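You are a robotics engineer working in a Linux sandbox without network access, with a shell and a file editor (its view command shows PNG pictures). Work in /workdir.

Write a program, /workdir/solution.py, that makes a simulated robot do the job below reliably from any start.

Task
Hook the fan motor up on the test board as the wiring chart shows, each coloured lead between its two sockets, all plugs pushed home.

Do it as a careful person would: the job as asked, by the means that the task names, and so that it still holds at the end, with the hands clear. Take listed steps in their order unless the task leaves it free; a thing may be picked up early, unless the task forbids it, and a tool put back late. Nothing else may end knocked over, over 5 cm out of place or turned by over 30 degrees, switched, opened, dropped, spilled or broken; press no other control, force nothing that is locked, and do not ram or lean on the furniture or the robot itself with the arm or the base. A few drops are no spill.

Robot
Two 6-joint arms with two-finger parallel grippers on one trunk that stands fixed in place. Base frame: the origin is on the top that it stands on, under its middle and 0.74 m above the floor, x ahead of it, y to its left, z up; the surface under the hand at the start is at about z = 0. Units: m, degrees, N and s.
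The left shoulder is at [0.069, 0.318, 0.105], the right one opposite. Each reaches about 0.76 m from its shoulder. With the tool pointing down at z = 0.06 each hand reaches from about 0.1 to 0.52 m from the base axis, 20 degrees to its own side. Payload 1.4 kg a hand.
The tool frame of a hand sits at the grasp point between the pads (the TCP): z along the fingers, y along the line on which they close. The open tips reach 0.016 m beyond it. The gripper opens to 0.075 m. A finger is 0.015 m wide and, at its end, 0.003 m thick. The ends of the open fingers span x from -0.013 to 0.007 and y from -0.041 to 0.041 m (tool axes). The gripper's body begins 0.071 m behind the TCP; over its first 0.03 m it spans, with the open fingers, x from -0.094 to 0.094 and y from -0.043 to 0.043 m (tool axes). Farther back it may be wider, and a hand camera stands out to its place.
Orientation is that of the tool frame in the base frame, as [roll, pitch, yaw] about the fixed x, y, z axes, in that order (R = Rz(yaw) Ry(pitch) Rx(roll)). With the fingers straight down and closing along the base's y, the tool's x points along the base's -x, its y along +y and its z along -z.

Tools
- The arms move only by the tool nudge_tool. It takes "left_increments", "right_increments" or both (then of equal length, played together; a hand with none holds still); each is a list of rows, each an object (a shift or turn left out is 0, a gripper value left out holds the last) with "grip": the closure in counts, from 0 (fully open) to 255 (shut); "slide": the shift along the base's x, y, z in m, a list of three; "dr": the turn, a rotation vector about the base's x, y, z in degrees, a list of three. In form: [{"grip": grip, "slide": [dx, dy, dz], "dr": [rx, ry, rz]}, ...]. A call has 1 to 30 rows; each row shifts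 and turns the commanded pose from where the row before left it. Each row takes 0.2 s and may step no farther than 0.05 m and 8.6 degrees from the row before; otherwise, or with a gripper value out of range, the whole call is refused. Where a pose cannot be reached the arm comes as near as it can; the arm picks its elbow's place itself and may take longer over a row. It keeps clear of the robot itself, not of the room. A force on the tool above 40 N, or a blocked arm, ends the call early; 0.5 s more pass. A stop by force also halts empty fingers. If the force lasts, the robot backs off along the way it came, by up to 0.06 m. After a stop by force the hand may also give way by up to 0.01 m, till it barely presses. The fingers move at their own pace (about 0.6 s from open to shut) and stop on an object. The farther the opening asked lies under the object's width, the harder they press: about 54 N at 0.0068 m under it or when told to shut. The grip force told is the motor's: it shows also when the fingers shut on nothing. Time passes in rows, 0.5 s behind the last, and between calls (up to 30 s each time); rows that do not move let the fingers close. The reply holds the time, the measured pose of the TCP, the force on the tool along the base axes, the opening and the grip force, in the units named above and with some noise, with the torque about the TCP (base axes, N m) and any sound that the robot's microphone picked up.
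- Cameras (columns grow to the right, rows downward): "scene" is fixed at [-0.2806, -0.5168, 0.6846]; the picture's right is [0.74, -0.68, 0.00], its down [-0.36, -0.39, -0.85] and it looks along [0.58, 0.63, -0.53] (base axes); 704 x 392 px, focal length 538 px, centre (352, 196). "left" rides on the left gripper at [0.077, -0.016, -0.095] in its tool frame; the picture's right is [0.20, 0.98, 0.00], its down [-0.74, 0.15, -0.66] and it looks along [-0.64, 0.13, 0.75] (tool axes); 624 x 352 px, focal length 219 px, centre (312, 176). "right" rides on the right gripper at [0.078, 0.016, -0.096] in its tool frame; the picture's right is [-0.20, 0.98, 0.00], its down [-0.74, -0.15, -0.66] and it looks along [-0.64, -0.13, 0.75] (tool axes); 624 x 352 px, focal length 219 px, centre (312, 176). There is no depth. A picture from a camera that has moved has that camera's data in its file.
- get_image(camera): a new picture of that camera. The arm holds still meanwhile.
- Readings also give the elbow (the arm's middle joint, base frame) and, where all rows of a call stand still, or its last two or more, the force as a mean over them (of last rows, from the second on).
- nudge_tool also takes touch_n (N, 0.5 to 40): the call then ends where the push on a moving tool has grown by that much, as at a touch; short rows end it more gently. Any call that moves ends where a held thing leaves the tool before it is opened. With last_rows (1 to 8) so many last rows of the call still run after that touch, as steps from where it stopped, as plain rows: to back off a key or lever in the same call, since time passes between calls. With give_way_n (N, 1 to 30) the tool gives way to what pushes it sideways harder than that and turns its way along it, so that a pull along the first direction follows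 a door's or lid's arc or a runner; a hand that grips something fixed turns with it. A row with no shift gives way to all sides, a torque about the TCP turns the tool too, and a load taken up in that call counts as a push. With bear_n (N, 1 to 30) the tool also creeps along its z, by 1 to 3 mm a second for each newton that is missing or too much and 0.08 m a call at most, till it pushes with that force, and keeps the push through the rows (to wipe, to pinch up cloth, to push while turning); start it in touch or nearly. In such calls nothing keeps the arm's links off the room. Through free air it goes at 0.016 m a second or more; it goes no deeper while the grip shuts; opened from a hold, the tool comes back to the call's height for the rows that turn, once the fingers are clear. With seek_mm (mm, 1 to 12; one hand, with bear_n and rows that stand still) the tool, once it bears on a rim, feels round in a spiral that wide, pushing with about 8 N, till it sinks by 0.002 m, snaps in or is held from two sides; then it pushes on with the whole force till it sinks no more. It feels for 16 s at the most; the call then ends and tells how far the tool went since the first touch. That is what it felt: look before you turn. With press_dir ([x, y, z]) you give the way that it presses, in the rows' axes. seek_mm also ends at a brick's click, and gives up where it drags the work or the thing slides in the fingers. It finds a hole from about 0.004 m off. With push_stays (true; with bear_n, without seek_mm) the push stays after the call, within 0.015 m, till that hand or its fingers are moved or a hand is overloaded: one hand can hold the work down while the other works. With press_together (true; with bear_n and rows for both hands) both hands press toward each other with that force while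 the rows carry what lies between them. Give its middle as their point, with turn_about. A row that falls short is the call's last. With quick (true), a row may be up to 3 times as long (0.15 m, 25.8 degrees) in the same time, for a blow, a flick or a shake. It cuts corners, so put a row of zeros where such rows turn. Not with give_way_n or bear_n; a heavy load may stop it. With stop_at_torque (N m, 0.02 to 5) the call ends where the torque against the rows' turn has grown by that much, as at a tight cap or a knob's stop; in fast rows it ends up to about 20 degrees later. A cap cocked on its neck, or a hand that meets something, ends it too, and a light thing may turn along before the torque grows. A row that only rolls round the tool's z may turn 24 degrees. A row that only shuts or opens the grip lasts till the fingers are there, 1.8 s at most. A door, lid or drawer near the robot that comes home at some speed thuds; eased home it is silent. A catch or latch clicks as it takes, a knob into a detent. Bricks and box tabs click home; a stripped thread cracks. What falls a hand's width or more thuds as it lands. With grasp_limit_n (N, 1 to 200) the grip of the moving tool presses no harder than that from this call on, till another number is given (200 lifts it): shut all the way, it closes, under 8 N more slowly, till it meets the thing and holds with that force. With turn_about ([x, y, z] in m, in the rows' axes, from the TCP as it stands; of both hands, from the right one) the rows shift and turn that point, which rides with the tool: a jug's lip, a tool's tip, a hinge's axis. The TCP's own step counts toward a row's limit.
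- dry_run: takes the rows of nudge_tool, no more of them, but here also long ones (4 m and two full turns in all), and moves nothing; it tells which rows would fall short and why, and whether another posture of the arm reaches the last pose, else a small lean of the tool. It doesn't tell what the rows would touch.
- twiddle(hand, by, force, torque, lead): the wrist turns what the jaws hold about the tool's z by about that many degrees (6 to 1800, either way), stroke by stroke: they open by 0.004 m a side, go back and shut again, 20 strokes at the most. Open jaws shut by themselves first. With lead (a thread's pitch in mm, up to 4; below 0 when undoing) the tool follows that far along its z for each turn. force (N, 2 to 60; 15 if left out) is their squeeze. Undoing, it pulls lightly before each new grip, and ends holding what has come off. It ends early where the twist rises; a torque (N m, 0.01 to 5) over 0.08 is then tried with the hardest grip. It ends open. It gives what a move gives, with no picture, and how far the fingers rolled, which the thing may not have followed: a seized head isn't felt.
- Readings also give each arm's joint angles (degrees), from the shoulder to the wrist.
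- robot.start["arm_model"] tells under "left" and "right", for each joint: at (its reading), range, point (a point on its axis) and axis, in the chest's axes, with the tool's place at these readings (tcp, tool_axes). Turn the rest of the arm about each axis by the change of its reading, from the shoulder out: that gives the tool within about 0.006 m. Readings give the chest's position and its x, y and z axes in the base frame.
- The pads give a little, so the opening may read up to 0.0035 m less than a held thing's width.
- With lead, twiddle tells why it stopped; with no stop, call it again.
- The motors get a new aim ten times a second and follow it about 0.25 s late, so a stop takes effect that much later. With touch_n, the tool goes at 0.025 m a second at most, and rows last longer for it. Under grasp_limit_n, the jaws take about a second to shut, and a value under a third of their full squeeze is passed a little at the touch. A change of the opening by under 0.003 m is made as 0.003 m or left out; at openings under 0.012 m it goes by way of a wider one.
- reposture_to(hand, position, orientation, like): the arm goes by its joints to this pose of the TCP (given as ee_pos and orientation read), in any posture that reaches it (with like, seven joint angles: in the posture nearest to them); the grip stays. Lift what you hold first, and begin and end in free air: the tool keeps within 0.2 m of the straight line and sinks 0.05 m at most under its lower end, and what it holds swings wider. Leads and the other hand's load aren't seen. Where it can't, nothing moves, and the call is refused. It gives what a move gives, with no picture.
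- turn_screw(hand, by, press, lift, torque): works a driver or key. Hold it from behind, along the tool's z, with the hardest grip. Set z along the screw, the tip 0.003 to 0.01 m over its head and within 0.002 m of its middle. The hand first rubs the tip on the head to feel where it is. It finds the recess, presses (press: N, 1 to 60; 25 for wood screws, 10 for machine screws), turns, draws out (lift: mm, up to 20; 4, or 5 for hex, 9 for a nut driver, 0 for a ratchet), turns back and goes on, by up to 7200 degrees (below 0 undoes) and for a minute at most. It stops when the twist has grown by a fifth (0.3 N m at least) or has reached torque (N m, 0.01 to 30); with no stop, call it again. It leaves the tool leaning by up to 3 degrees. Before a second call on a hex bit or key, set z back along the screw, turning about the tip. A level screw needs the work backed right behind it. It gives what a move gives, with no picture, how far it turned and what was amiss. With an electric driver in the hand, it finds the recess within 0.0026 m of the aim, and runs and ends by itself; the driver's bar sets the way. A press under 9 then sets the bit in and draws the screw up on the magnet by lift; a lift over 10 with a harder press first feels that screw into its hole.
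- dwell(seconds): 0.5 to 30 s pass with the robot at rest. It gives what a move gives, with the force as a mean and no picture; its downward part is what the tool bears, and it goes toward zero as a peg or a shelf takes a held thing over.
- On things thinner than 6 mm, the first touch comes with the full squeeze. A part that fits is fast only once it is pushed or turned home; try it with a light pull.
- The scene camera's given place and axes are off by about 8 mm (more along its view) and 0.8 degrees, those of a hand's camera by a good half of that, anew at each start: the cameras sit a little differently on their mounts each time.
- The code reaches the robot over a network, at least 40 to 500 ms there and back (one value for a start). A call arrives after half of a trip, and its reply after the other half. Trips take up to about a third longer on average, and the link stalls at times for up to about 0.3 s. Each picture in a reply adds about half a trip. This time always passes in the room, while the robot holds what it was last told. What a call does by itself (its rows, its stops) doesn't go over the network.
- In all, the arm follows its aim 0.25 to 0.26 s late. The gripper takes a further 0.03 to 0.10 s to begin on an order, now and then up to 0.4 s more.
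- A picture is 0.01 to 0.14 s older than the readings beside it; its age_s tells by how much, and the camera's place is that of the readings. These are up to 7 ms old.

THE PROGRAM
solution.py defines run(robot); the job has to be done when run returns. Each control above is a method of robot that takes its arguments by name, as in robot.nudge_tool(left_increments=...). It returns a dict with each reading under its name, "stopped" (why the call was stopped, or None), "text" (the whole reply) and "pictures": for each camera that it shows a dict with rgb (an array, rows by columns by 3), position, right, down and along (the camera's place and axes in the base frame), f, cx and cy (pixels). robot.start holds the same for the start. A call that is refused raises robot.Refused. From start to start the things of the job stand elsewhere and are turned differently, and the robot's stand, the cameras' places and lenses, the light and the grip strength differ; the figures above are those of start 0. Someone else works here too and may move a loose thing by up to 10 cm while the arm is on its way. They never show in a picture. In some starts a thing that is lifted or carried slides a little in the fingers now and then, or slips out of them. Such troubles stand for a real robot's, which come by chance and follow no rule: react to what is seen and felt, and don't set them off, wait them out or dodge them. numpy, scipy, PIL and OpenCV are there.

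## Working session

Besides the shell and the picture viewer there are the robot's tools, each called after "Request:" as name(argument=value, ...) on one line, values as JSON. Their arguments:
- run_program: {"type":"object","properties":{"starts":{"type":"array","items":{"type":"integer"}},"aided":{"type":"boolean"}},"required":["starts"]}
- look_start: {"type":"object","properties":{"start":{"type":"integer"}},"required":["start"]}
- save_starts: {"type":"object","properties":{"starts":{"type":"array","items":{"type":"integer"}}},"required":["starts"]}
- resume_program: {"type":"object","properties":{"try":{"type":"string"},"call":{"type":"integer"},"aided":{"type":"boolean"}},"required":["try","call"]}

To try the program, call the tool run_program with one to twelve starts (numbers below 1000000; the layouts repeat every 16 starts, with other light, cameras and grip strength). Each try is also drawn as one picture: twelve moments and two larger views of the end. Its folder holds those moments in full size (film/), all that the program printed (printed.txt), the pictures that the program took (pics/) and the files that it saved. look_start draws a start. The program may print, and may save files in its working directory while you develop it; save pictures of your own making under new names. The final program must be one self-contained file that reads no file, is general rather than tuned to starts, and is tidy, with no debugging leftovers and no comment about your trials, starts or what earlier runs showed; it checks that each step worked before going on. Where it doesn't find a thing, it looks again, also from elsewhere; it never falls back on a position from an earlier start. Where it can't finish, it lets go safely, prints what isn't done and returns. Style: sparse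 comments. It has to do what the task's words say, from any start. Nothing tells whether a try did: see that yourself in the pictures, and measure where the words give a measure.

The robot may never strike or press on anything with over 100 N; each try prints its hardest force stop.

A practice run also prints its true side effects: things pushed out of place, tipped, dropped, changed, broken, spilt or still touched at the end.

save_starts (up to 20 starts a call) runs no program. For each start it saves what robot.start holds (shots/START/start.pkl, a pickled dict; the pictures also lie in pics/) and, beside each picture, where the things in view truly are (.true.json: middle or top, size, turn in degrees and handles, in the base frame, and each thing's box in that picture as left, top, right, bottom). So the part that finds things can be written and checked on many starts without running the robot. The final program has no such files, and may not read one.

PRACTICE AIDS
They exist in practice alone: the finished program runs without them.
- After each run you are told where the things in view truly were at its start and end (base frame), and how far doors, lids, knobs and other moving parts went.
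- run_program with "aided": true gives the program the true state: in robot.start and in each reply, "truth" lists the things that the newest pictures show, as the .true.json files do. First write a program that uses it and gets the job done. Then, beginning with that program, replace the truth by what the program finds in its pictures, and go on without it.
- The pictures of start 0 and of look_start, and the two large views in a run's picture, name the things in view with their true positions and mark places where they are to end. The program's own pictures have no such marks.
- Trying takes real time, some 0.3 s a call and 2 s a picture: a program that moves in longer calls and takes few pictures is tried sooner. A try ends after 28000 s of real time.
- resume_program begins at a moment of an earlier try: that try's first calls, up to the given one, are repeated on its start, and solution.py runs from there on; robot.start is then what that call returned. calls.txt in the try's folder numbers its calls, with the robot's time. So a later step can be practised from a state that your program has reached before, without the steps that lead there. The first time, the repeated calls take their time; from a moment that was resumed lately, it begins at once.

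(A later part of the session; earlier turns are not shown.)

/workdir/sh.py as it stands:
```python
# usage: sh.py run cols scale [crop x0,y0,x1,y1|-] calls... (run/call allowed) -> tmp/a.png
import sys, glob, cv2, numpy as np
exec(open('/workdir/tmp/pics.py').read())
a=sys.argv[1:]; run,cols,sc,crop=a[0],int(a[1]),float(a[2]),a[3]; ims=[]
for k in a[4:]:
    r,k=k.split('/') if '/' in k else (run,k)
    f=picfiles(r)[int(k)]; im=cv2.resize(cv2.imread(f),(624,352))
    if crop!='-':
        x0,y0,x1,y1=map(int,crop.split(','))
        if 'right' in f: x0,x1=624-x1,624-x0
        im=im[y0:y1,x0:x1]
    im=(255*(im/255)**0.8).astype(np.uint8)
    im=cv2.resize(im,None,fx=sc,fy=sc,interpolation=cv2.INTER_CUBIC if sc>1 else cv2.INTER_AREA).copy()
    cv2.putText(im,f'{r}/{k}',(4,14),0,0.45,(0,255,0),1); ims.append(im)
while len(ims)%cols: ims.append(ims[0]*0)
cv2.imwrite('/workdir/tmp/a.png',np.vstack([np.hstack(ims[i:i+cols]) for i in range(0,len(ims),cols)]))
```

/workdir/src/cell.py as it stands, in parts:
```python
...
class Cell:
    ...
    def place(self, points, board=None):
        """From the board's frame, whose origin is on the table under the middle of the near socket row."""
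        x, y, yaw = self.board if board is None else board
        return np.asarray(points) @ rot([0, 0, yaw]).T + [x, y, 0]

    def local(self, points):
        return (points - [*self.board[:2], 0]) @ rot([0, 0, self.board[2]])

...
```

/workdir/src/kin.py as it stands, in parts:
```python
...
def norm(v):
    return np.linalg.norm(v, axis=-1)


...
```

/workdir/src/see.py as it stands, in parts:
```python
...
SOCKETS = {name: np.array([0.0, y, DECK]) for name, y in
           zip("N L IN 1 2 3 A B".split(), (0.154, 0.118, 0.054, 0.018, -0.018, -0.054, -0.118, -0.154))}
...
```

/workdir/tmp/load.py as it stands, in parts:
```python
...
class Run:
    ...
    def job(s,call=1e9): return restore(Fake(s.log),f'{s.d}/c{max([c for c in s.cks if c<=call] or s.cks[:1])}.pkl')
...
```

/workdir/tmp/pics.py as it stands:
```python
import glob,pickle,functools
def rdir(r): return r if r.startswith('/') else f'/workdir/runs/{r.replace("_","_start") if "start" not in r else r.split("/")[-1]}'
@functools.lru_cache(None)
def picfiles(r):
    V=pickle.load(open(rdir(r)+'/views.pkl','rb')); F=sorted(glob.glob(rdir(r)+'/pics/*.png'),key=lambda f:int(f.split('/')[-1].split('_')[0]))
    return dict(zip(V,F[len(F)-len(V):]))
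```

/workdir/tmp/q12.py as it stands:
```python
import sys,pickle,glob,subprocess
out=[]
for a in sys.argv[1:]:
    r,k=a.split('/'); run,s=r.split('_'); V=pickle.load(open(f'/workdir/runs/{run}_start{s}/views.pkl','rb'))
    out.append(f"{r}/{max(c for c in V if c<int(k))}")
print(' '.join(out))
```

```bash
cd /workdir
L=$(python3 tmp/q12.py 025_102/228 025_103/184 025_104/128 025_106/113 025_108/197 025_99/299 025_106/640 025_104/482 025_106/437); python3 sh.py 025_99 3 1.4 150,20,480,260 $L
```

```text
(no output)
```

View /workdir/tmp/a.png

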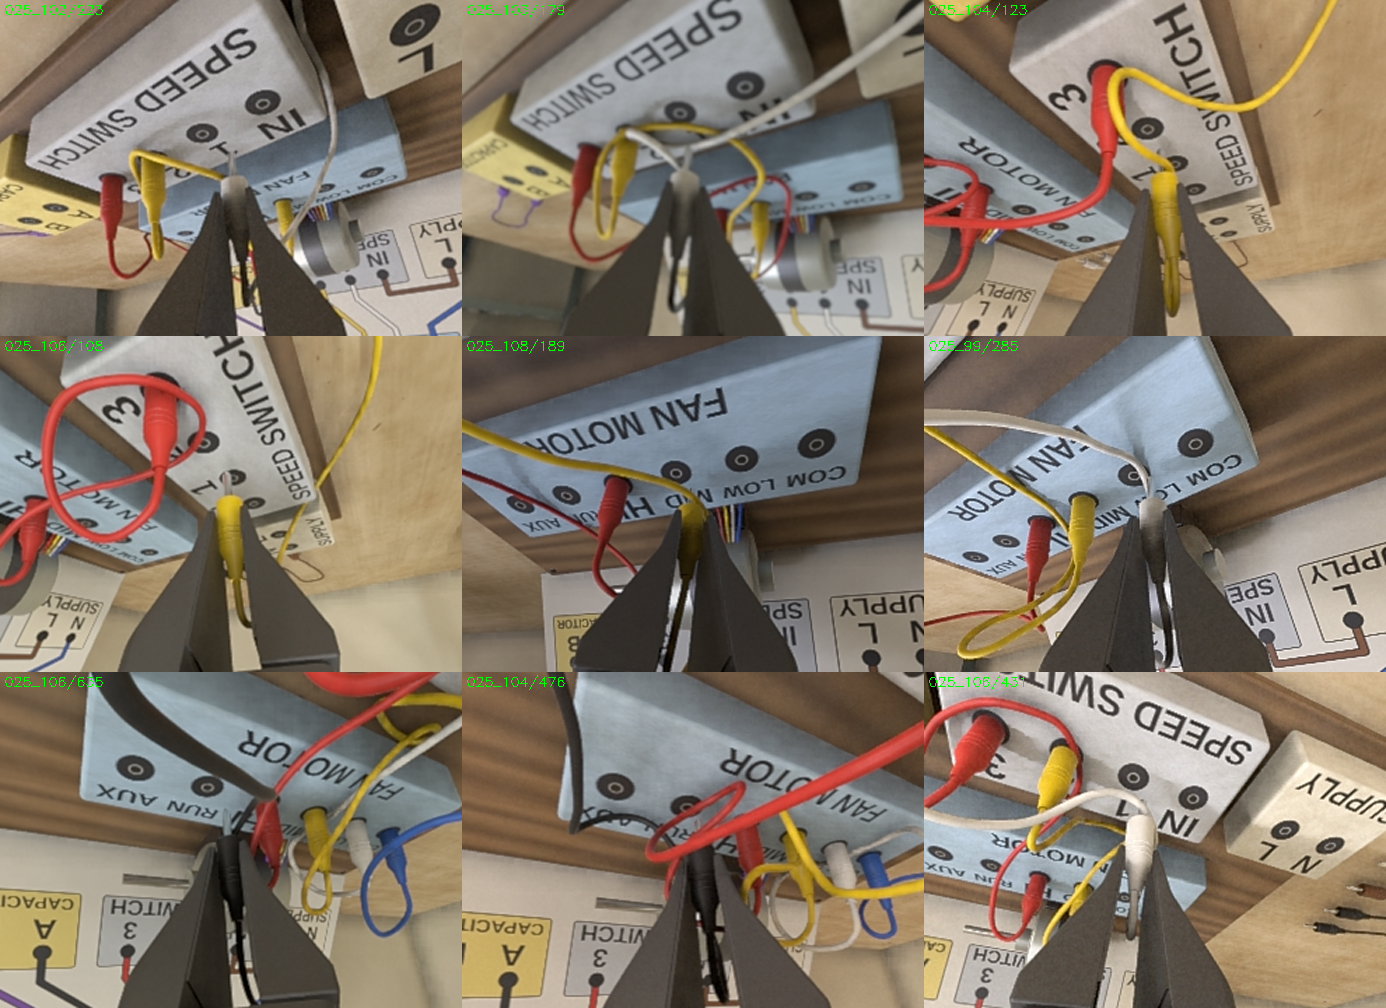

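```bash
cd /workdir
python3 - <<'EOF' > tmp/l.txt
import pickle
print(' '.join(f"025_{s}/{sorted(pickle.load(open(f'/workdir/runs/025_start{s}/views.pkl','rb')))[k]}" for s,k in ((110,-4),(101,-4),(104,-2),(106,-4))))
EOF
python3 sh.py 025_99 2 1.1 - $(cat tmp/l.txt); cat > tmp/q14.py <<'EOF'
# where was the mate after the first plug went in (truth), versus the spot aimed at
exec(open('/workdir/tmp/load.py').read())
import re
out=[]
for d in sorted(glob.glob(f'/workdir/runs/{sys.argv[1]}*')):
    r=Run(d); cell=r.job().cell; lay=None
    for i,e in enumerate(r.E):
        if e['kind']=='note' and e['text'].startswith('lay'): lay=e
        if e['kind']=='connect' and lay and lay['colour']==e['colour']:
            nxt=next((x for x in r.E[i+1:] if x['kind'] in('fetched','setback')),None); s=cell.place(SOCKETS[lay['name']]); m=None
            for k in range(e['call']+1,nxt['call']-2):
                for t in r.log[k][2].get('truth',[]):
                    if t['name']==e['colour']+' banana plug' and norm(np.array(t['centre'])-s-[0,0,.011])>.01: m=t
            aim=np.array(re.findall(r'-?\d+',lay['text']),int); loc=None if m is None else (cell.local(np.array(m['centre']))*1000).round().astype(int)
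            out.append((d[-3:],e['call'],lay['name'],aim,loc,nxt.get('why','ok')[:12],norm(aim-SOCKETS[lay['name']][:2]*1000),None if m is None else norm(loc[:2]-SOCKETS[lay['name']][:2]*1000))); lay=None
ok=[o for o in out if o[5]=='ok' and o[4] is not None]
print(len(out),'ok',len(ok),'miss',np.percentile([norm(o[4][:2]-o[3]) for o in ok],[25,50,75,90]).round(),'aimed',np.percentile([o[6] for o in ok],[10,50,90]).round(),'got',np.percentile([o[7] for o in ok],[10,50,90]).round())
for o in out:
    if o[5]!='ok': print(*o[:6])
EOF
OMP_NUM_THREADS=1 python3 tmp/q14.py 025 | sed -E 's/  +/ /g; s/\[ /[/g'
```

```text
107 ok 68 miss [50. 75. 104. 176.] aimed [170. 170. 250.] got [14. 160. 240.]
100 178 2 [-166 -56] [-159 -24 210] the yellow p
100 314 2 [-167 14] [19 75 57] no loose yel
100 403 1 [-116 142] [-28 128 53] no loose whi
102 367 N [-137 54] [-36 84 18] no loose blu
103 200 1 [-113 145] [-23 168 52] no loose whi
104 221 1 [-156 86] [121 133 19] no loose whi
104 258 1 [-156 86] [-162 79 7] no loose whi
104 361 N [-191 68] [-248 164 6] the blue plu
105 149 2 [-137 -118] [56 -150 28] no way to ta
105 539 A [-21 -327] None the left arm
105 708 B [-17 -323] None the left arm
105 751 B [-58 -335] None the left arm
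106 403 1 [-170 16] [-8 1 55] no loose whi
108 65 3 [-154 -127] [-8 -48 57] no loose red
108 339 N [-89 299] [-13 160 57] no loose blu
108 372 N [-117 277] [-13 160 57] no loose blu
111 134 2 [-155 -87] [36 -7 19] no loose yel
113 65 3 [78 -292] [68 -282 7] the fingers 
113 163 2 [-31 270] [52 222 8] the fingers 
113 223 2 [-31 270] [25 224 8] the fingers 
t99 424 N [-112 26] [-17 -54 53] no way to ta
t99 541 A [-142 36] None the right ar
```

View /workdir/tmp/a.png

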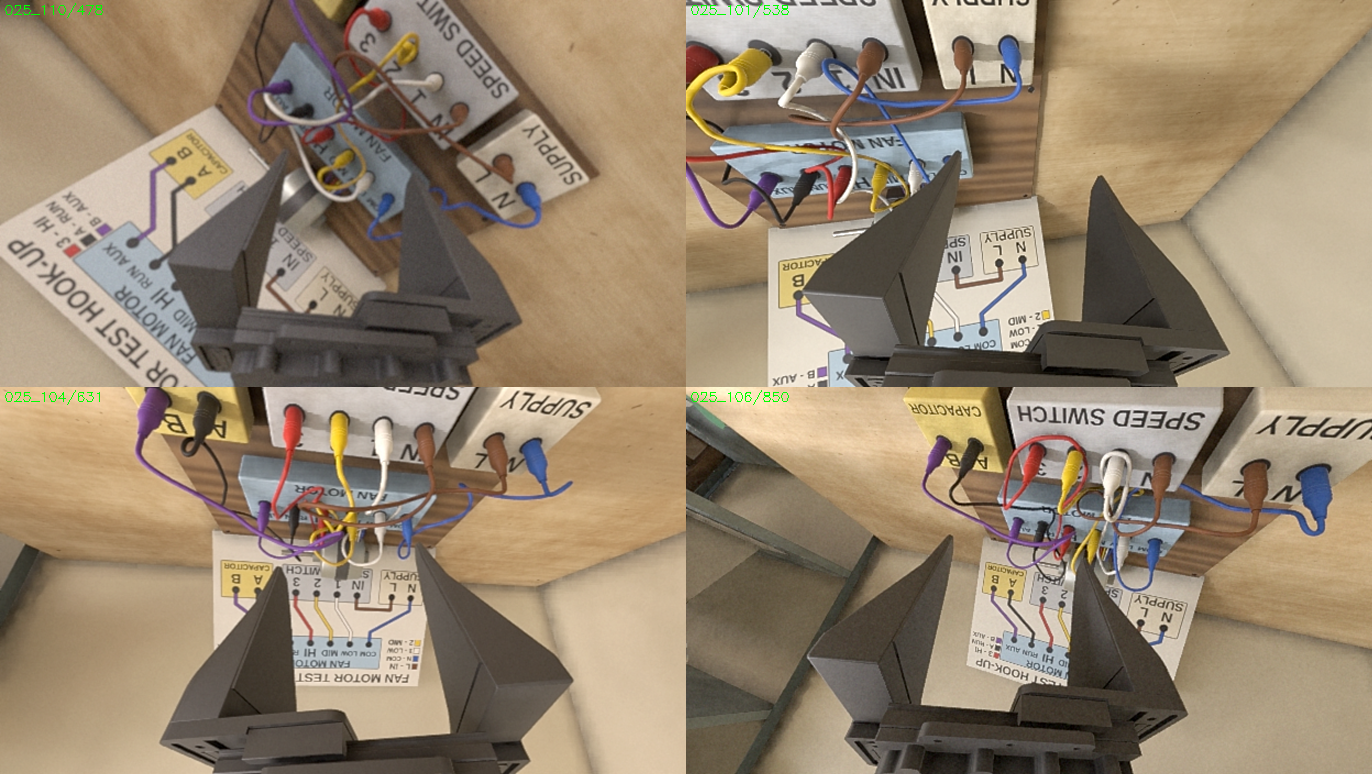

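```bash
cd /workdir && wc -l src/*.py && cat mk.sh && cat exp/j2.py && cat src/kin.py src/arm.py
```

```text
  170 src/arm.py
   45 src/base0.py
  256 src/cell.py
  100 src/devtools.py
   53 src/expbase.py
   54 src/find.py
  245 src/job.py
  108 src/kin.py
  312 src/moves.py
  171 src/plugs.py
  143 src/see.py
 1657 total
cd /workdir; cat src/kin.py src/see.py src/arm.py src/cell.py src/plugs.py src/find.py src/moves.py src/job.py src/devtools.py $1 > solution.py; python3 -m py_compile solution.py
def run(robot):
    def body(job):
        job.prepare()
        for colour in WIRING:
            job.wire(colour,8)
        with attempt(): job.review()
        for arm in job.cell.arms: job.cell.park(arm)
    session(robot,body)
import math
from contextlib import contextmanager

import numpy as np
import cv2
from scipy.spatial.transform import Rotation

UP = np.array([0.0, 0.0, 1.0])


def norm(v):
    return np.linalg.norm(v, axis=-1)


def unit(v):
    return v / (norm(v)[..., None] + 1e-12)


def vector(*parts):
    return np.stack(np.broadcast_arrays(*parts), -1).astype(float)


def level(angle):
    return vector(np.cos(angle), np.sin(angle), 0)


def bearing(v):
    return np.arctan2(v[..., 1], v[..., 0])


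def wrap(a):
    return (a + math.pi) % (2 * math.pi) - math.pi


def rot(vec):
    return Rotation.from_rotvec(vec).as_matrix()


def rotvec(R):
    return Rotation.from_matrix(R).as_rotvec()


def tool_axes(heading, lean, tilt=0.0):
    """Tool frame whose camera looks toward `heading`; a lean lowers the camera, a tilt lowers one finger."""
    return Rotation.from_euler("ZXY", vector(heading, tilt, -lean)).as_matrix() * [-1, 1, -1]


class Chain:
    """Kinematics of one arm, from the robot's own arm model. Poses and joint vectors may come in stacks."""

    def __init__(self, model, chest):
        self.used = [i for i, axis in enumerate(model["axis"]) if np.linalg.norm(axis) > 0.5]
        self.axis = unit(np.array(model["axis"])[self.used])
        self.point = np.array([model["point"][i] for i in self.used]) + chest
        self.at = np.radians([model["at"][i] for i in self.used])
        self.lo, self.hi = np.radians([model["range"][i] for i in self.used]).T
        self.tcp = np.array(model["tcp"]) + chest
        self.axes = Rotation.from_matrix(np.array(model["tool_axes"]).T).as_matrix()
        self.base = self.point[0] * [1, 1, 0]
        z = self.axes[:, 2]
        along = np.linalg.lstsq(np.c_[z, -self.axis[4]], self.point[4] - self.point[5], rcond=None)[0][0]
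        wrist = self.point[5] + along * z
        self.wrist = (wrist - self.tcp) @ self.axes
        self.shoulder = norm((self.point[1] - self.base)[:2]), self.point[1][2]
        self.links = norm(np.diff([*self.point[1:4], wrist], axis=0))
        self.zero = self._angles(self.tcp, self.axes)
        self.sign = np.sign(wrap(self._angles(*self.forward(self.at + 0.01 * np.eye(6))) - self.zero).diagonal())

    def frames(self, q):
        """Tool pose, and a point on each joint's axis with that axis."""
        angle = (q - self.at)[..., None, None]
        cross = np.cross(np.eye(3), self.axis[:, None])
        steps = np.eye(3) + np.sin(angle) * cross + (1 - np.cos(angle)) * (cross @ cross)
        R, p = np.eye(3), np.broadcast_to(self.point[0], (*steps.shape[:-3], 3))
        points, axes = [], []
        for i, link in enumerate(np.diff(self.point, axis=0, append=[self.tcp])):
            R = R @ steps[..., i, :, :]
            points.append(p)
            axes.append(R @ self.axis[i])
            p = p + R @ link
        return p, R @ self.axes, np.stack(points, -2), np.stack(axes, -2)

    def forward(self, q):
        return self.frames(q)[:2]

    def _angles(self, p, R):
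        w = p + R @ self.wrist - self.base
        turn, z = bearing(w), R[..., 2]
        pitch = np.arctan2((z * level(turn)).sum(-1), -z[..., 2])
        swing = np.arcsin(np.clip((z * level(turn + math.pi / 2)).sum(-1), -1, 1))
        a, b, c = self.links
        r = norm(w[..., :2]) - c * np.sin(pitch) - self.shoulder[0]
        h = w[..., 2] + c * np.cos(pitch) - self.shoulder[1]
        d = np.hypot(r, h)
        d = np.where((d > abs(a - b) + 1e-3) & (d < a + b - 1e-4), d, np.nan)
        upper = np.arctan2(h, r) + np.arccos((a * a + d * d - b * b) / (2 * a * d))
        elbow = np.arccos((a * a + b * b - d * d) / (2 * a * b))
        hinge = np.cos(pitch)[..., None] * level(turn) + np.sin(pitch)[..., None] * UP
        roll = np.arctan2((R[..., 1] * hinge).sum(-1), -(R[..., 0] * hinge).sum(-1))
        return vector(turn, upper, elbow, pitch - upper - elbow, swing, roll)

    def inverse(self, p, R):
        middle = (self.lo + self.hi) / 2
        return middle + wrap(self.at + self.sign * (self._angles(p, R) - self.zero) - middle)

    def slack(self, q):
        """Distance to the nearest joint limit, in radians; negative where out of reach."""
        return np.nan_to_num(np.minimum(q - self.lo, self.hi - q).min(-1), nan=-1.0)


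# Calibration terms of an arm: joint offsets, camera shift and turn on its mount, sag, play, shift and tilt of its base.
ERROR_SIGMA = np.array([0.015] * 3 + [0.045] * 3 + [0.006] * 3 + [0.008] * 3 + [0.001, 0.002, 0.006, 0.006]
                       + [0.003] * 3 + [0.005] * 3 + [0.012] * 2)
JOINT_LAG = np.radians([0.19, 0.55, 0.55, 0.38, 0.29, 0.3])
JOINT_STIFFNESS = np.array([80, 80, 80, 11, 11, 11])
JOINT_STEP = np.radians([5, 5, 5, 7, 7, 8])
OPEN = 0.075


class Setback(Exception):
    """A step did not work; the job may try again."""


class Stranded(Setback):
    """A loose plug lies where it cannot be seen or taken."""


@contextmanager
def attempt():
    try:
        yield
    except Setback as setback:
        print(setback)


def persist(step, *args):
    """Does a step, and once or twice more if it does not work."""
    for _ in range(2):
        with attempt():
            return step(*args)
    return step(*args)


class Arm:
    """One arm: turns readings into true poses, and true targets into rows for the robot."""

    def __init__(self, robot, side):
        self.robot, self.side = robot, side
        self.chain = Chain(robot.start["arm_model"][side], np.array(robot.start["chest position"]))
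        self.error, self.sightings, self.tip_pixels = np.zeros(len(ERROR_SIGMA)), [], None
        self.play, self.way, self.trim, self.adrift = 0.0, np.zeros(6), np.zeros(6), 0
        self.held, self.tether, self.snapped, self.popped = None, None, False, False
        self.note(robot.start)
        self.aim, self.want = self.read, self.q
        self.lens = View(robot.start["pictures"][side])
        p, R = self.read
        self.mount = (self.lens.position - p) @ R, R.T @ self.lens.axes

    def note(self, reply):
        self.read = (np.array(reply[self.side + "_ee_pos"]),
                     Rotation.from_euler("xyz", reply[self.side + "_orientation"], degrees=True).as_matrix())
        self.q = self.chain.inverse(*self.read)
        if np.isnan(self.q).any():
            self.q = np.radians(reply[self.side + "_joint angles"])[self.chain.used]
        self.opening = reply[self.side + "_opening"]
        self.force = np.array(reply[self.side + "_ft_force"])

    def loads(self, q):
        """Rough torques of gravity on the middle joints, their signs at the wrist, and the side of the play."""
        p, R, points, axes = self.chain.frames(q)
        lever = 10 * ((p + R @ [-0.04, 0, -0.1])[..., None, :] - points[..., 1:5, :])
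        lever[..., :2, :] += 4 * (points[..., 3:4, :] - points[..., 1:3, :])
        lever[..., 0, :] += 8 * (points[..., 2, :] - points[..., 1, :])
        torque = (np.cross(UP, lever) * axes[..., 1:5, :]).sum(-1)
        return np.concatenate([torque, np.tanh(torque[..., 2:] / 0.1), np.full_like(torque[..., :1], self.play)], -1)

    @staticmethod
    def offsets(error, loads):
        return error[:6] + (error[12:19] * loads) @ np.eye(6)[[1, 2, 3, 4, 3, 4, 0]]

    def frames(self, q, loads=None, error=None):
        """True pose of the tool and places of the joints at these joint readings."""
        error = self.error if error is None else error
        p, R, points, _ = self.chain.frames(q + self.offsets(error, self.loads(q) if loads is None else loads))
        tilt, base = rot([*error[22:], 0]), self.chain.base + error[19:22]
        return (p - self.chain.base) @ tilt.T + base, tilt @ R, (points - self.chain.base) @ tilt.T + base

    def pose(self, q=None, loads=None, error=None):
        return self.frames(self.q if q is None else q, loads, error)[:2]

    def joints(self, p, R):
        tilt, base = rot([*self.error[22:], 0]), self.chain.base + self.error[19:22]
        q = self.chain.inverse((p - base) @ tilt + self.chain.base, tilt.T @ R)
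        return q - self.offsets(self.error, self.loads(q - self.error[:6]))

    def camera(self, p, R, error=None):
        error = self.error if error is None else error
        return p + R @ (self.mount[0] + error[6:9]), R @ rot(error[9:12]) @ self.mount[1]

    def look(self):
        """A new picture, placed by the calibration."""
        view = View(self.robot.get_image(camera=self.side)["pictures"][self.side])
        R = view.axes @ self.mount[1].T
        q = self.chain.inverse(view.position - R @ self.mount[0], R)
        self.q = self.q if np.isnan(q).any() else q
        view.q, view.loads, view.tool, view.opening = self.q, self.loads(self.q), self.pose(), self.opening
        view.position, view.axes = self.camera(*view.tool)
        return view

    def play_rows(self, rows, options):
        """Makes one call, and returns what cut it short."""
        try:
            reply = self.robot.nudge_tool(**{self.side + "_increments": rows}, **options)
        except self.robot.Refused as refusal:
            return f"refused, {refusal}"
        self.note(reply)
        heard = " ".join(line for line in reply["text"].splitlines() if line.startswith("heard"))
        self.snapped |= "snap" in heard
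        self.popped |= "pop" in heard
        return reply["stopped"] or ("out of reach" if "out of reach" in reply["text"] else None)

    def run(self, path, grip=None, hold=0, free=True, lead=True, **options):
        """Plays joint vectors, a row each, ahead of the joints' friction; in free air it also learns their offsets."""
        if not np.isfinite(path).all():
            raise Setback(f"the {self.side} arm cannot get there")
        rows = []
        for q in path:
            step = q - self.want
            self.way = np.clip(self.way + step / 0.002, -1, 1) if lead else self.way
            self.play = float(np.clip(self.play + step[0] / 0.006, -1, 1))
            command = np.clip(q + self.trim + self.way * JOINT_LAG, self.chain.lo + 0.004, self.chain.hi - 0.004)
            p, R = self.chain.forward(command)
            shift, turn = p - self.aim[0], rotvec(R @ self.aim[1].T)
            n = math.ceil(max(norm(shift) / 0.049, norm(turn) / 0.148, 1e-3))
            rows += [{"slide": (shift / n).tolist(), "dr": np.degrees(turn / n).tolist()} for _ in range(n)]
            self.aim, self.want = (p, R), q
        rows += [{"slide": [0.0, 0.0, 0.0]} for _ in range(hold)]
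        if grip is not None:
            rows = [dict(row, grip=int(np.clip(round(255 * (1 - grip / OPEN)), 0, 255))) for row in rows]
        for i in range(0, len(rows), 30):
            trouble = self.play_rows(rows[i:i + 30], options)
            if trouble:
                self.aim, self.want, self.way, self.adrift = self.read, self.q, np.zeros(6), 4
                raise Setback(f"the {self.side} arm stopped: {trouble}")
        if free and len(path) and self.adrift:  # a stop leaves the commanded pose only roughly known
            self.aim, self.adrift = self.chain.forward(command + 0.8 * (self.q - self.want)), self.adrift - 1
        elif free and len(path):
            self.trim = np.clip(self.trim + 0.6 * np.clip(self.want - self.q, -0.012, 0.012), -0.04, 0.04)

    def line(self, p, R, step=0.025, start=None):
        """Joint vectors along the straight way to this pose."""
        p0, R0 = self.pose(self.want if start is None else start)
        turn = rotvec(R @ R0.T)
        n = math.ceil(max(norm(p - p0) / step, norm(turn) / 0.13, 1e-3))
        t = np.arange(1, n + 1)[:, None] / n
        path = self.joints(p0 + t * (p - p0), rot(t * turn) @ R0)
        if self.chain.slack(path).min() < 0.005:
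            raise Setback(f"the {self.side} arm cannot go straight there")
        return list(path)

    @staticmethod
    def run_up(path):
        """Backs every joint off first, so that friction acts the same way all along the path."""
        return [path[0], path[0] - np.where(path[-1] - path[0] < -0.002, -0.012, 0.012), *path]

    def press(self, q, point, force):
        """The joint aims that make the soft arm, at q, push with this force at a point of the tool's frame."""
        p, R, points, axes = self.chain.frames(q)
        return q + (np.cross((p + R @ point)[..., None, :] - points, force) * axes).sum(-1) / JOINT_STIFFNESS

    def where(self, point):
        p, R = self.pose()
        return p + R @ point


def sweep(q0, q1):
    n = math.ceil(max((abs(q1 - q0) / JOINT_STEP).max(), 1e-3))
    return [q0 + (q1 - q0) * k / n for k in range(1, n + 1)]
```

```bash
cd /workdir && cat src/see.py src/cell.py
```

```text
DECK = 0.046
SOCKETS = {name: np.array([0.0, y, DECK]) for name, y in
           zip("N L IN 1 2 3 A B".split(), (0.154, 0.118, 0.054, 0.018, -0.018, -0.054, -0.118, -0.154))}
SOCKETS.update({name: np.array([0.118, 0.084 - 0.036 * i, DECK])
                for i, name in enumerate("COM LOW MID HI RUN AUX".split())})
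SOCKET_XYZ = np.array(list(SOCKETS.values()))
SOCKET_TINT = np.array([-0.15] * 2 + [0.0] * 4 + [-0.9] * 2 + [0.33] * 6)


def blur(image, sigma):
    return cv2.GaussianBlur(image, (0, 0), sigma)


class View:
    """A picture with the best known pose of its camera."""

    def __init__(self, picture, position=None, axes=None):
        self.rgb = picture["rgb"]
        self.f, self.centre = picture["f"], np.array([picture["cx"], picture["cy"]])
        given = Rotation.from_matrix(np.c_[picture["right"], picture["down"], picture["along"]]).as_matrix()
        self.position = np.array(picture["position"], float) if position is None else position
        self.axes = given if axes is None else axes
        self.log = np.log(self.rgb.astype(np.float32) + 8)

    def project(self, points, position=None, axes=None):
        d = (points - (self.position if position is None else position)) @ (self.axes if axes is None else axes)
        return self.centre + self.f * d[..., :2] / np.maximum(d[..., 2:], 1e-3)

    def ray(self, uv):
        uv = np.asarray(uv, float)
        return np.concatenate([(uv - self.centre) / self.f, np.ones_like(uv[..., :1])], -1) @ self.axes.T

    def on_plane(self, uv, z):
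        d = self.ray(uv)
        return self.position + d * (z - self.position[2]) / d[..., 2:]

    def shows(self, points, margin=2):
        uv = self.project(points)
        return ((uv > margin) & (uv < np.array(self.rgb.shape[1::-1]) - margin)).all(-1)

    def sample(self, image, points):
        uv = np.clip(self.project(points) - 0.5, -1e3, 1e4).astype(np.float32)
        return cv2.remap(image, uv[..., 0], uv[..., 1], cv2.INTER_LINEAR, borderMode=cv2.BORDER_REPLICATE)


def plane_grid(x0, x1, y0, y1, z, step):
    return np.stack(np.broadcast_arrays(np.arange(x0, x1, step)[:, None], np.arange(y0, y1, step)[None], z), -1)


def ring(inner, outer, angle=0.0, spread=4.0):
    y, x = np.mgrid[-13:14, -13:14]
    r = np.hypot(x, y)
    k = np.clip(r - inner + 0.5, 0, 1) * np.clip(outer - r + 0.5, 0, 1) * (abs(wrap(np.arctan2(y, x) - angle)) < spread)
    return (k / k.sum()).astype(np.float32)


DISC_SECTORS = [ring(9.8, 11.8, a, 0.5) - ring(4.5, 6.8, a, 0.6) for a in np.arange(8) * math.pi / 4]


def disc_maps(view, grid):
    """On a millimetre grid: how much each spot looks like a socket's dark disc, and the tint round it."""
    flat = view.sample(view.log, grid)
    grey = flat.mean(2)
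    sectors = np.sort([cv2.filter2D(grey, -1, k) for k in DISC_SECTORS], 0)
    seen = cv2.erode(view.shows(grid).astype(np.uint8), np.ones((21, 21), np.uint8))
    tint = cv2.filter2D(flat[..., 2] - flat[..., 0], -1, ring(9.8, 11.8))
    return np.minimum(1.5 * sectors[0], sectors[2]) * seen, tint


def find_board(view):
    """The number of sockets that agree, and x, y and yaw of the middle of the near row."""
    grid = plane_grid(0.1, 0.65, -0.6, 0.6, DECK, 0.001)
    score, tint = disc_maps(view, grid)
    layers = {t: cv2.dilate(np.clip(score / 0.3, 0, 1) * (abs(tint - t) < 0.35), np.ones((7, 7), np.uint8))
              for t in set(SOCKET_TINT)}
    best = (0.0, None)
    for yaw in np.radians([0, -2, 2, -4, 4, -7, 7, -10, 10]):
        cells = np.round(SOCKET_XYZ @ rot([0, 0, yaw]).T * 1000).astype(int)
        votes = sum(np.roll(layers[t], (-i, -j), (0, 1)) for (i, j, _), t in zip(cells, SOCKET_TINT))
        votes = blur(votes, 1.5)
        top = np.unravel_index(votes.argmax(), votes.shape)
        if votes[top] > best[0] + 0.5:
            best = (float(votes[top]), np.r_[grid[top][:2], yaw])
    return best


def find_discs(view, sockets, reach):
    """Rows of pixel position and tint, for the dark discs within reach of these sockets."""
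    (x0, y0, _), (x1, y1, _) = sockets.min(0) - reach - 0.015, sockets.max(0) + reach + 0.015
    grid = plane_grid(x0, x1, y0, y1, sockets[0, 2], 0.001)
    score, tint = disc_maps(view, grid)
    turn = np.arange(24) * math.pi / 12
    spokes, radii = np.c_[np.cos(turn), np.sin(turn), 0 * turn], np.arange(0.0052, 0.0115, 0.0003)
    basis = np.c_[np.ones(24), spokes[:, :2], np.cos(2 * turn), np.sin(2 * turn)]
    grey, found = np.exp(view.log.mean(2)), []
    for i, j in np.argwhere((score == cv2.dilate(score, np.ones((15, 15), np.uint8))) & (score > 0.2)):
        spot = grid[i, j].copy()
        for _ in range(2):
            edge = np.maximum(np.diff(view.sample(grey, spot + spokes[:, None] * radii[:, None])), 0) ** 3 + 1e-9
            rim = edge @ (radii[1:] - 0.00015) / edge.sum(1)
            fit = np.linalg.lstsq(basis, rim, rcond=None)[0]
            spot[:2] += fit[1:3]
        if np.std(rim - basis @ fit) < 0.0004:
            found.append([*view.project(spot), tint[i, j]])
    return np.array(found).reshape(-1, 3)


def match_sockets(view, sockets, shift, turn):
    """Which sockets the picture shows, and where; the camera may be off by this shift and turn."""
    reach = min(0.06, 3 * shift + 0.6 * turn)
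    discs = find_discs(view, sockets, reach)
    if not len(discs):
        return np.zeros(0, int), np.zeros((0, 2))
    sigma = np.array([shift] * 3 + [turn] * 3)
    barred = 1e3 * ((abs(discs[:, 2:] - SOCKET_TINT) > 0.35) | ((sockets - view.position) @ view.axes[:, 2] < 0.02))
    apart = np.linalg.norm(view.on_plane(discs[:, :2], sockets[0, 2])[:, None] - sockets, axis=2)

    def predict(x):
        return view.project(sockets, view.position + x[:3], rot(x[3:]) @ view.axes)

    best = (0.0, [])
    for seed in np.argwhere((apart < reach) & (barred == 0)):
        pairs, x = [tuple(seed)], np.zeros(6)
        if pairs[0] in best[1]:
            continue
        for _ in range(5):
            uv = predict(x)
            J = np.stack([(predict(x + 1e-5 * e) - uv) / 1e-5 for e in np.eye(6)], -1)
            d, s = np.array(pairs).T
            A, r = J[s].reshape(-1, 6) / 0.6, (discs[d, :2] - uv[s]).ravel() / 0.6
            cov = np.linalg.inv(A.T @ A + np.diag(sigma ** -2.0))
            x = x + cov @ (A.T @ r - x / sigma ** 2)
            miss = discs[:, None, :2] - predict(x)
            weight = np.linalg.inv(J @ cov @ J.transpose(0, 2, 1) + np.eye(2))
            m = np.einsum("dsi,sij,dsj->ds", miss, weight, miss) + barred
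            pairs = [(i, j) for i, j in enumerate(m.argmin(1)) if m[i, j] < 10 and m[:, j].argmin() == i] or pairs
        score = sum(8 - m[i, j] / 2 for i, j in pairs) - ((x / sigma) ** 2).sum() / 2
        if score > best[0]:
            best = (score, pairs)
    d, s = np.array(best[1], int).reshape(-1, 2).T
    return s, discs[d, :2]


# Boxes in the board's frame, heights from the table: plate, the four blocks, motor, and the chart in steps.
BOXES = np.array([[-0.052, -0.197, 0, 0.259, 0.197, 0.012], [-0.04, 0.098, 0, 0.032, 0.174, DECK],
                  [-0.04, -0.074, 0, 0.032, 0.074, DECK], [-0.04, -0.174, 0, 0.032, -0.098, DECK],
                  [0.078, -0.116, 0, 0.15, 0.104, DECK], [0.18, -0.085, 0, 0.26, 0.075, 0.112]]
                 + [[0.268 + 0.025 * k, -0.217, 0, 0.43, 0.217, 0.045 * (k + 1)] for k in range(6)])
TETHER = 0.36


def hand_spheres(opening):
    """Centres and radii of the hand in the tool frame; the first two are the fingertips."""
    w = opening / 2
    return np.array([[x, s * y, z, r] for x, y, z, r in (
        (-0.001, w + 0.002, 0.012, 0.004), (-0.008, w + 0.003, -0.008, 0.011), (-0.03, w + 0.01, -0.04, 0.016),
        (-0.084, w + 0.028, -0.066, 0.008), (-0.084, w, -0.066, 0.008), (-0.003, w + 0.028, -0.064, 0.009),
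        (-0.075, 0.04, -0.08, 0.015), (-0.044, 0.0, -0.12, 0.04), (0.082, 0.012, -0.1, 0.022),
        (0.03, 0.0, -0.115, 0.012)) for s in (-1, 1)])


def fingertips(opening):
    return np.array([[0.005, s * (opening / 2 + 0.0012), 0.0145] for s in (-1, 1)])


class Cell:
    """Both arms and the board: calibration, clearances and free travel."""

    def __init__(self, robot):
        self.robot = robot
        self.arms = [Arm(robot, side) for side in ("left", "right")]
        self.board = self.board_guess = None
        self.boxes, self.ceiling = BOXES, 0.0
        self.rng, self.doubt = np.random.default_rng(0), 0.0

    def shaken(self, cost):
        """After setbacks, choices of nearly equal cost are made by lot, so that a try is not just repeated."""
        return cost + self.doubt * self.rng.random(np.shape(cost))

    def place(self, points, board=None):
        """From the board's frame, whose origin is on the table under the middle of the near socket row."""
        x, y, yaw = self.board if board is None else board
        return np.asarray(points) @ rot([0, 0, yaw]).T + [x, y, 0]

    def local(self, points):
        return (points - [*self.board[:2], 0]) @ rot([0, 0, self.board[2]])

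    def off_plate(self, points):
        local = self.local(points)[..., :2]
        return norm(np.maximum(np.maximum(BOXES[0, :2] - local, local - BOXES[0, 3:5]), 0))

    def other(self, arm):
        return self.arms[arm is self.arms[0]]

    def spheres(self, arm, q, opening):
        p, R, points = arm.frames(q)
        load = [0, 0, 0, 0] if arm.held is None else [*arm.held.tip, 0.004]
        hand = np.r_[[load], hand_spheres(opening), [[*arm.chain.wrist, 0.04]]]
        share = np.zeros((10, 6))
        for row, (joint, t) in zip(share, [(3, 0), (4, 0)] + [(j, t) for j in (2, 1) for t in (0, 0.25, 0.5, 0.75)]):
            row[joint:joint + 2] = 1 - t, t
        centres = np.concatenate([p[..., None, :] + hand[:, :3] @ R.swapaxes(-1, -2), share @ points], -2)
        return centres, np.r_[hand[:, 3], 0.05, 0.04, [0.045] * 8]

    def room(self, points, ceiling=0.0):
        """Distance from the table, the walls and the board, whose wiring reaches up to `ceiling`."""
        local = self.local(points)
        boxes = np.r_[self.boxes, [[-0.03, -0.17, 0, 0.15, 0.17, ceiling]]]
        gap = np.maximum(boxes[:, :3] - local[..., None, :], local[..., None, :] - boxes[:, 3:])
        apart = norm(np.maximum(gap, 0)) + np.minimum(gap.max(-1), 0)
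        return np.min([apart.min(-1), points[..., 2], 0.63 - abs(local[..., 1] + 0.01), 0.45 - local[..., 0]], axis=0)

    def clearance(self, arm, q, opening=OPEN, skip=0, ceiling=None, alone=False):
        """Least gap between the arm and everything else; `skip` leaves out the first spheres of the hand."""
        centres, radii = self.spheres(arm, q, opening)
        gaps = [(self.room(centres[..., :-4, :], self.ceiling if ceiling is None else ceiling) - radii[:-4])[..., skip:],
                norm(centres[..., :2]) - radii - 0.075, 0.66 - centres[..., 2],
                norm(centres[..., -11:-10, :2] - arm.chain.base[:2]) - 0.08]
        for own in (*np.moveaxis(centres[..., -4:-1, None, :], -3, 0), *(a.chain.base + 0.04 * UP for a in self.arms)):
            gaps.append(norm(centres[..., :-8, :] - own) - radii[:-8] - 0.055)
        if arm.tether is not None:
            gaps.append(TETHER - norm(centres[..., :1, :] - arm.tether))
        if not alone:
            other = self.other(arm)
            theirs, sizes = self.spheres(other, other.q, other.opening)
            gaps.append((norm(centres[..., None, :] - theirs) - sizes).min(-1) - radii - 0.02)
        return np.concatenate(gaps, -1).min(-1)

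    def route(self, arm, q0, q1, opening, margin):
        """Joint vectors from q0 to q1 that keep the margin wherever the two ends allow it."""
        ends = np.array([q0, q1])
        spare = self.clearance(arm, ends, opening) - 0.002

        def reach(a, b):
            path = np.array(sweep(a, b))
            need = np.minimum(margin, (spare + 0.12 * abs(path[:, None] - ends).max(2)).min(1))
            done = path[np.cumprod(self.clearance(arm, path, opening) >= need) > 0]
            return done, len(done) == len(path)

        def grow(tree, target):
            branch = min(tree, key=lambda nodes: abs(nodes[-1] - target).max())
            done, there = reach(branch[-1], target)
            if len(done):
                tree.append(branch + [done[-1]])
            return there

        trees = [[q0]], [[q1]]
        for k in range(450):
            margin *= 0.99
            mine, theirs = trees[k % 2], trees[1 - k % 2]
            if k:
                spread = self.rng.normal(size=6) * [0.2, 0.25, 0.25, 0.3, 0.3, 0.1] - [0, 0.2, 0.1, 0.2, 0, 0]
                target = (ends[k % 2] if k % 3 else ends.mean(0)) + (0.5 + k / 300) * spread
                grow(mine, np.clip(target, arm.chain.lo + 0.05, arm.chain.hi - 0.05))
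            if grow(theirs, mine[-1][-1]):
                break
        else:
            raise Setback(f"no free way for the {arm.side} arm")
        stops = trees[0][-1] + trees[1][-1][-2::-1]
        stops = [q0] + [q for a, b in zip(stops, stops[1:]) for q in sweep(a, b)]
        path, i = [], 0
        while i < len(stops) - 1:
            j = next(j for j in range(len(stops) - 1, i, -1) if j == i + 1 or reach(stops[i], stops[j])[1])
            path, i = path + sweep(stops[i], stops[j]), j
        return path

    def park(self, arm):
        """Folds an arm away, as far from the board as the room allows."""
        heading = np.radians(np.arange(-100, 101, 10))
        p = arm.chain.base + 0.24 * level(heading) + 0.2 * UP
        q = arm.joints(p, tool_axes(heading, 0.5))
        best = q[np.argmax(norm(p - self.place([0.05, 0, 0])) + 30 * np.minimum(self.clearance(arm, q, alone=True), 0.05))]
        if abs(best - arm.q).max() > 0.1:
            arm.run(self.route(arm, arm.want, best, arm.opening, 0.04))

    def way_to(self, arm, q, opening, margin=0.035, start=None):
        """A free way to q; the other arm makes room first if it has to."""
        start = arm.want if start is None else start
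        ahead = np.array(sweep(start, q))
        if (self.clearance(arm, ahead, opening) < np.minimum(0.06, self.clearance(arm, ahead, opening, alone=True))).any():
            self.park(self.other(arm))
        return self.route(arm, start, q, opening, margin)

    def travel(self, arm, q, grip=None, height=None, then=()):
        """Goes up, across and down again to q."""
        def ladder(end):
            p, R = arm.pose(end)
            rise = (max(self.ceiling, 0.06) + 0.05 if height is None else height) - p[2]
            steps = arm.joints(p + np.linspace(0, max(rise, 0), 2 + int(max(rise, 0) / 0.03))[1:, None] * UP, R)
            return [end, *steps[np.cumprod(arm.chain.slack(steps) > 0.04) * (rise > 0.005) > 0]]

        up, down = ladder(arm.want), ladder(q)
        across = self.way_to(arm, down[-1], arm.opening if grip is None else grip, 0.02, up[-1])
        if grip is not None and len(up) > 1:
            arm.run(up[1:])
            up = up[-1:]
        arm.run([*up[1:], *across, *down[-2::-1], *then], grip)

    def sight(self, arm, view, rough=False):
        """Adds the sockets that a picture shows to the calibration."""
        index, uv = match_sockets(view, self.place(SOCKET_XYZ), *((0.012, 0.07) if rough else (0.003, 0.012)))
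        if len(index) >= (6 if rough else 2):
            arm.sightings.append((view.q, view.loads, index, uv))
            self.fit()

    def fit(self):
        n = len(ERROR_SIGMA)

        def misses(arm, error, board):
            sockets, out = self.place(SOCKET_XYZ, board), [np.zeros(0)]
            if arm.sightings:
                q, loads, indices, pixels = zip(*arm.sightings)
                cameras = arm.camera(*arm.pose(np.array(q), np.array(loads), error), error)
                out += [(arm.lens.project(sockets[index], *camera) - uv).ravel() / 0.7
                        for index, uv, *camera in zip(indices, pixels, *cameras)]
            if arm.tip_pixels is not None:
                camera = arm.camera(np.zeros(3), np.eye(3), error)
                out.append((arm.lens.project(fingertips(OPEN), *camera) - arm.tip_pixels).ravel() / 0.4)
            return np.concatenate(out)

        sigma = np.r_[ERROR_SIGMA, ERROR_SIGMA, 0.02, 0.02, 0.02]
        for _ in range(3):
            x = np.r_[self.arms[0].error, self.arms[1].error, self.board - self.board_guess]
            H, g = np.diag(sigma ** -2.0), x / sigma ** 2
            for k, arm in enumerate(self.arms):
                r, own = misses(arm, arm.error, self.board), np.r_[k * n:k * n + n, 2 * n:2 * n + 3]
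                J = np.array([misses(arm, arm.error + e[:n], self.board + e[n:]) - r
                              for e in 1e-6 * np.eye(n + 3)]).T / 1e-6
                weight = 1 / np.maximum(1, abs(r) / 1.5) ** 1.5
                H[np.ix_(own, own)] += J.T * weight @ J
                g[own] += J.T @ (weight * r)
                arm.misfit = 0.7 * float(np.median(abs(r))) if len(r) else math.inf
            x -= np.linalg.solve(H, g)
            self.arms[0].error, self.arms[1].error, self.board = x[:n], x[n:2 * n], self.board_guess + x[2 * n:]

    def outlooks(self, arm, low, high, targets, slant, margin=0.05):
        """Random free postures with the tool in a box of the board's frame, and the targets that each one sees."""
        count = 5000
        p = self.place(self.rng.uniform(low, high, (count, 3)))
        R = tool_axes(bearing(p - arm.chain.base) + self.rng.uniform(-1.9, 1.9, count),
                      self.rng.uniform(-0.75, 0.6, count), self.rng.uniform(-0.5, 0.5, count))
        q = arm.joints(p, R)
        keep = np.flatnonzero((arm.chain.slack(q) > 0.08) & (q[:, 2] > 0.65))[:1200]
        keep = keep[self.clearance(arm, q[keep], alone=True) > margin]
        position, axes = arm.camera(p[keep], R[keep])
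        u, v = np.moveaxis(arm.lens.project(targets, position[:, None], axes) - arm.lens.centre, -1, 0)
        rays = targets - position[:, None]
        seen = (abs(u) < 280) & (abs(v) < 155) & ((v < -40) | (abs(u) > 100 + np.minimum(v + 40, 80)))
        return q[keep], seen & (norm(rays) < -rays[..., 2] / math.cos(slant)), norm(rays)

    def locate_board(self):
        pictures = self.robot.start["pictures"]
        for _ in range(4):
            for name in ("scene", "left", "right"):
                votes, board = find_board(View(pictures[name]))
                if votes > 7:
                    self.board = self.board_guess = board
                    return
            for arm in self.arms:
                arm.run(sweep(arm.want, arm.want - [0, 0.15, 0, 0, 0, 0]))
            pictures = {name: self.robot.get_image(camera=name)["pictures"][name] for name in pictures}
        raise Setback("the test board is not in sight")

    def calibrate(self, arm):
        """Looks at the sockets from postures that differ as much as they can."""
        arm.error, arm.sightings, arm.tip_pixels, arm.misfit = np.zeros(len(ERROR_SIGMA)), [], None, math.inf
        q, seen, _ = self.outlooks(arm, [-0.1, -0.27, 0.08], [0.1, 0.27, 0.18], self.place(SOCKET_XYZ), 1.1, 0.055)
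        good = (seen.sum(1) >= 7) & seen[:, 8:].any(1)
        if good.sum() < 8:
            raise Setback(f"the {arm.side} hand has no good view of the board")
        q, worth = q[good], 0.02 * seen[good].sum(1)
        chosen, views = [worth.argmax()], []
        while len(chosen) < 8:
            chosen.append((worth + norm((q[:, None] - q[chosen]) * [1.5, 1, 1, 1, 1, 0.7]).min(1)).argmax())
        while chosen:
            k = min(chosen, key=lambda k: abs(q[k] - arm.q).max()) if views else chosen[0]
            chosen.remove(k)
            arm.run(self.way_to(arm, q[k], OPEN, 0.05), OPEN, hold=1)
            views.append(arm.look())
            self.sight(arm, views[-1], rough=len(arm.sightings) < 4)
        self.find_fingertips(arm, views)
        self.fit()
        if len(arm.sightings) < 5 or arm.misfit > 0.6:
            raise Setback(f"the {arm.side} camera's pictures do not agree")

    def find_fingertips(self, arm, views):
        """The fingers are what stays dark in every picture."""
        grey = cv2.resize(np.max([v.log.mean(2) for v in views], 0), None, fx=4, fy=4, interpolation=cv2.INTER_LINEAR)
        grey, tips = np.exp(grey), []
        for u, v in 4 * arm.lens.project(fingertips(OPEN), *arm.camera(np.zeros(3), np.eye(3))):
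            u0, v0 = int(u) - 120, int(v) - 120
            patch = grey[v0:v0 + 260, u0:u0 + 240]
            labels = cv2.connectedComponents((patch < np.mean(np.percentile(patch, [5, 70]))).astype(np.uint8))[1]
            rows, cols = np.nonzero(labels == np.bincount(labels[-1], weights=labels[-1] > 0).argmax())
            tips.append([(u0 + cols[rows < rows.min() + 6].mean() + 0.5) / 4, (v0 + rows.min()) / 4])
        if 110 < np.linalg.norm(np.subtract(*tips)) < 150:
            arm.tip_pixels = np.array(tips)
```

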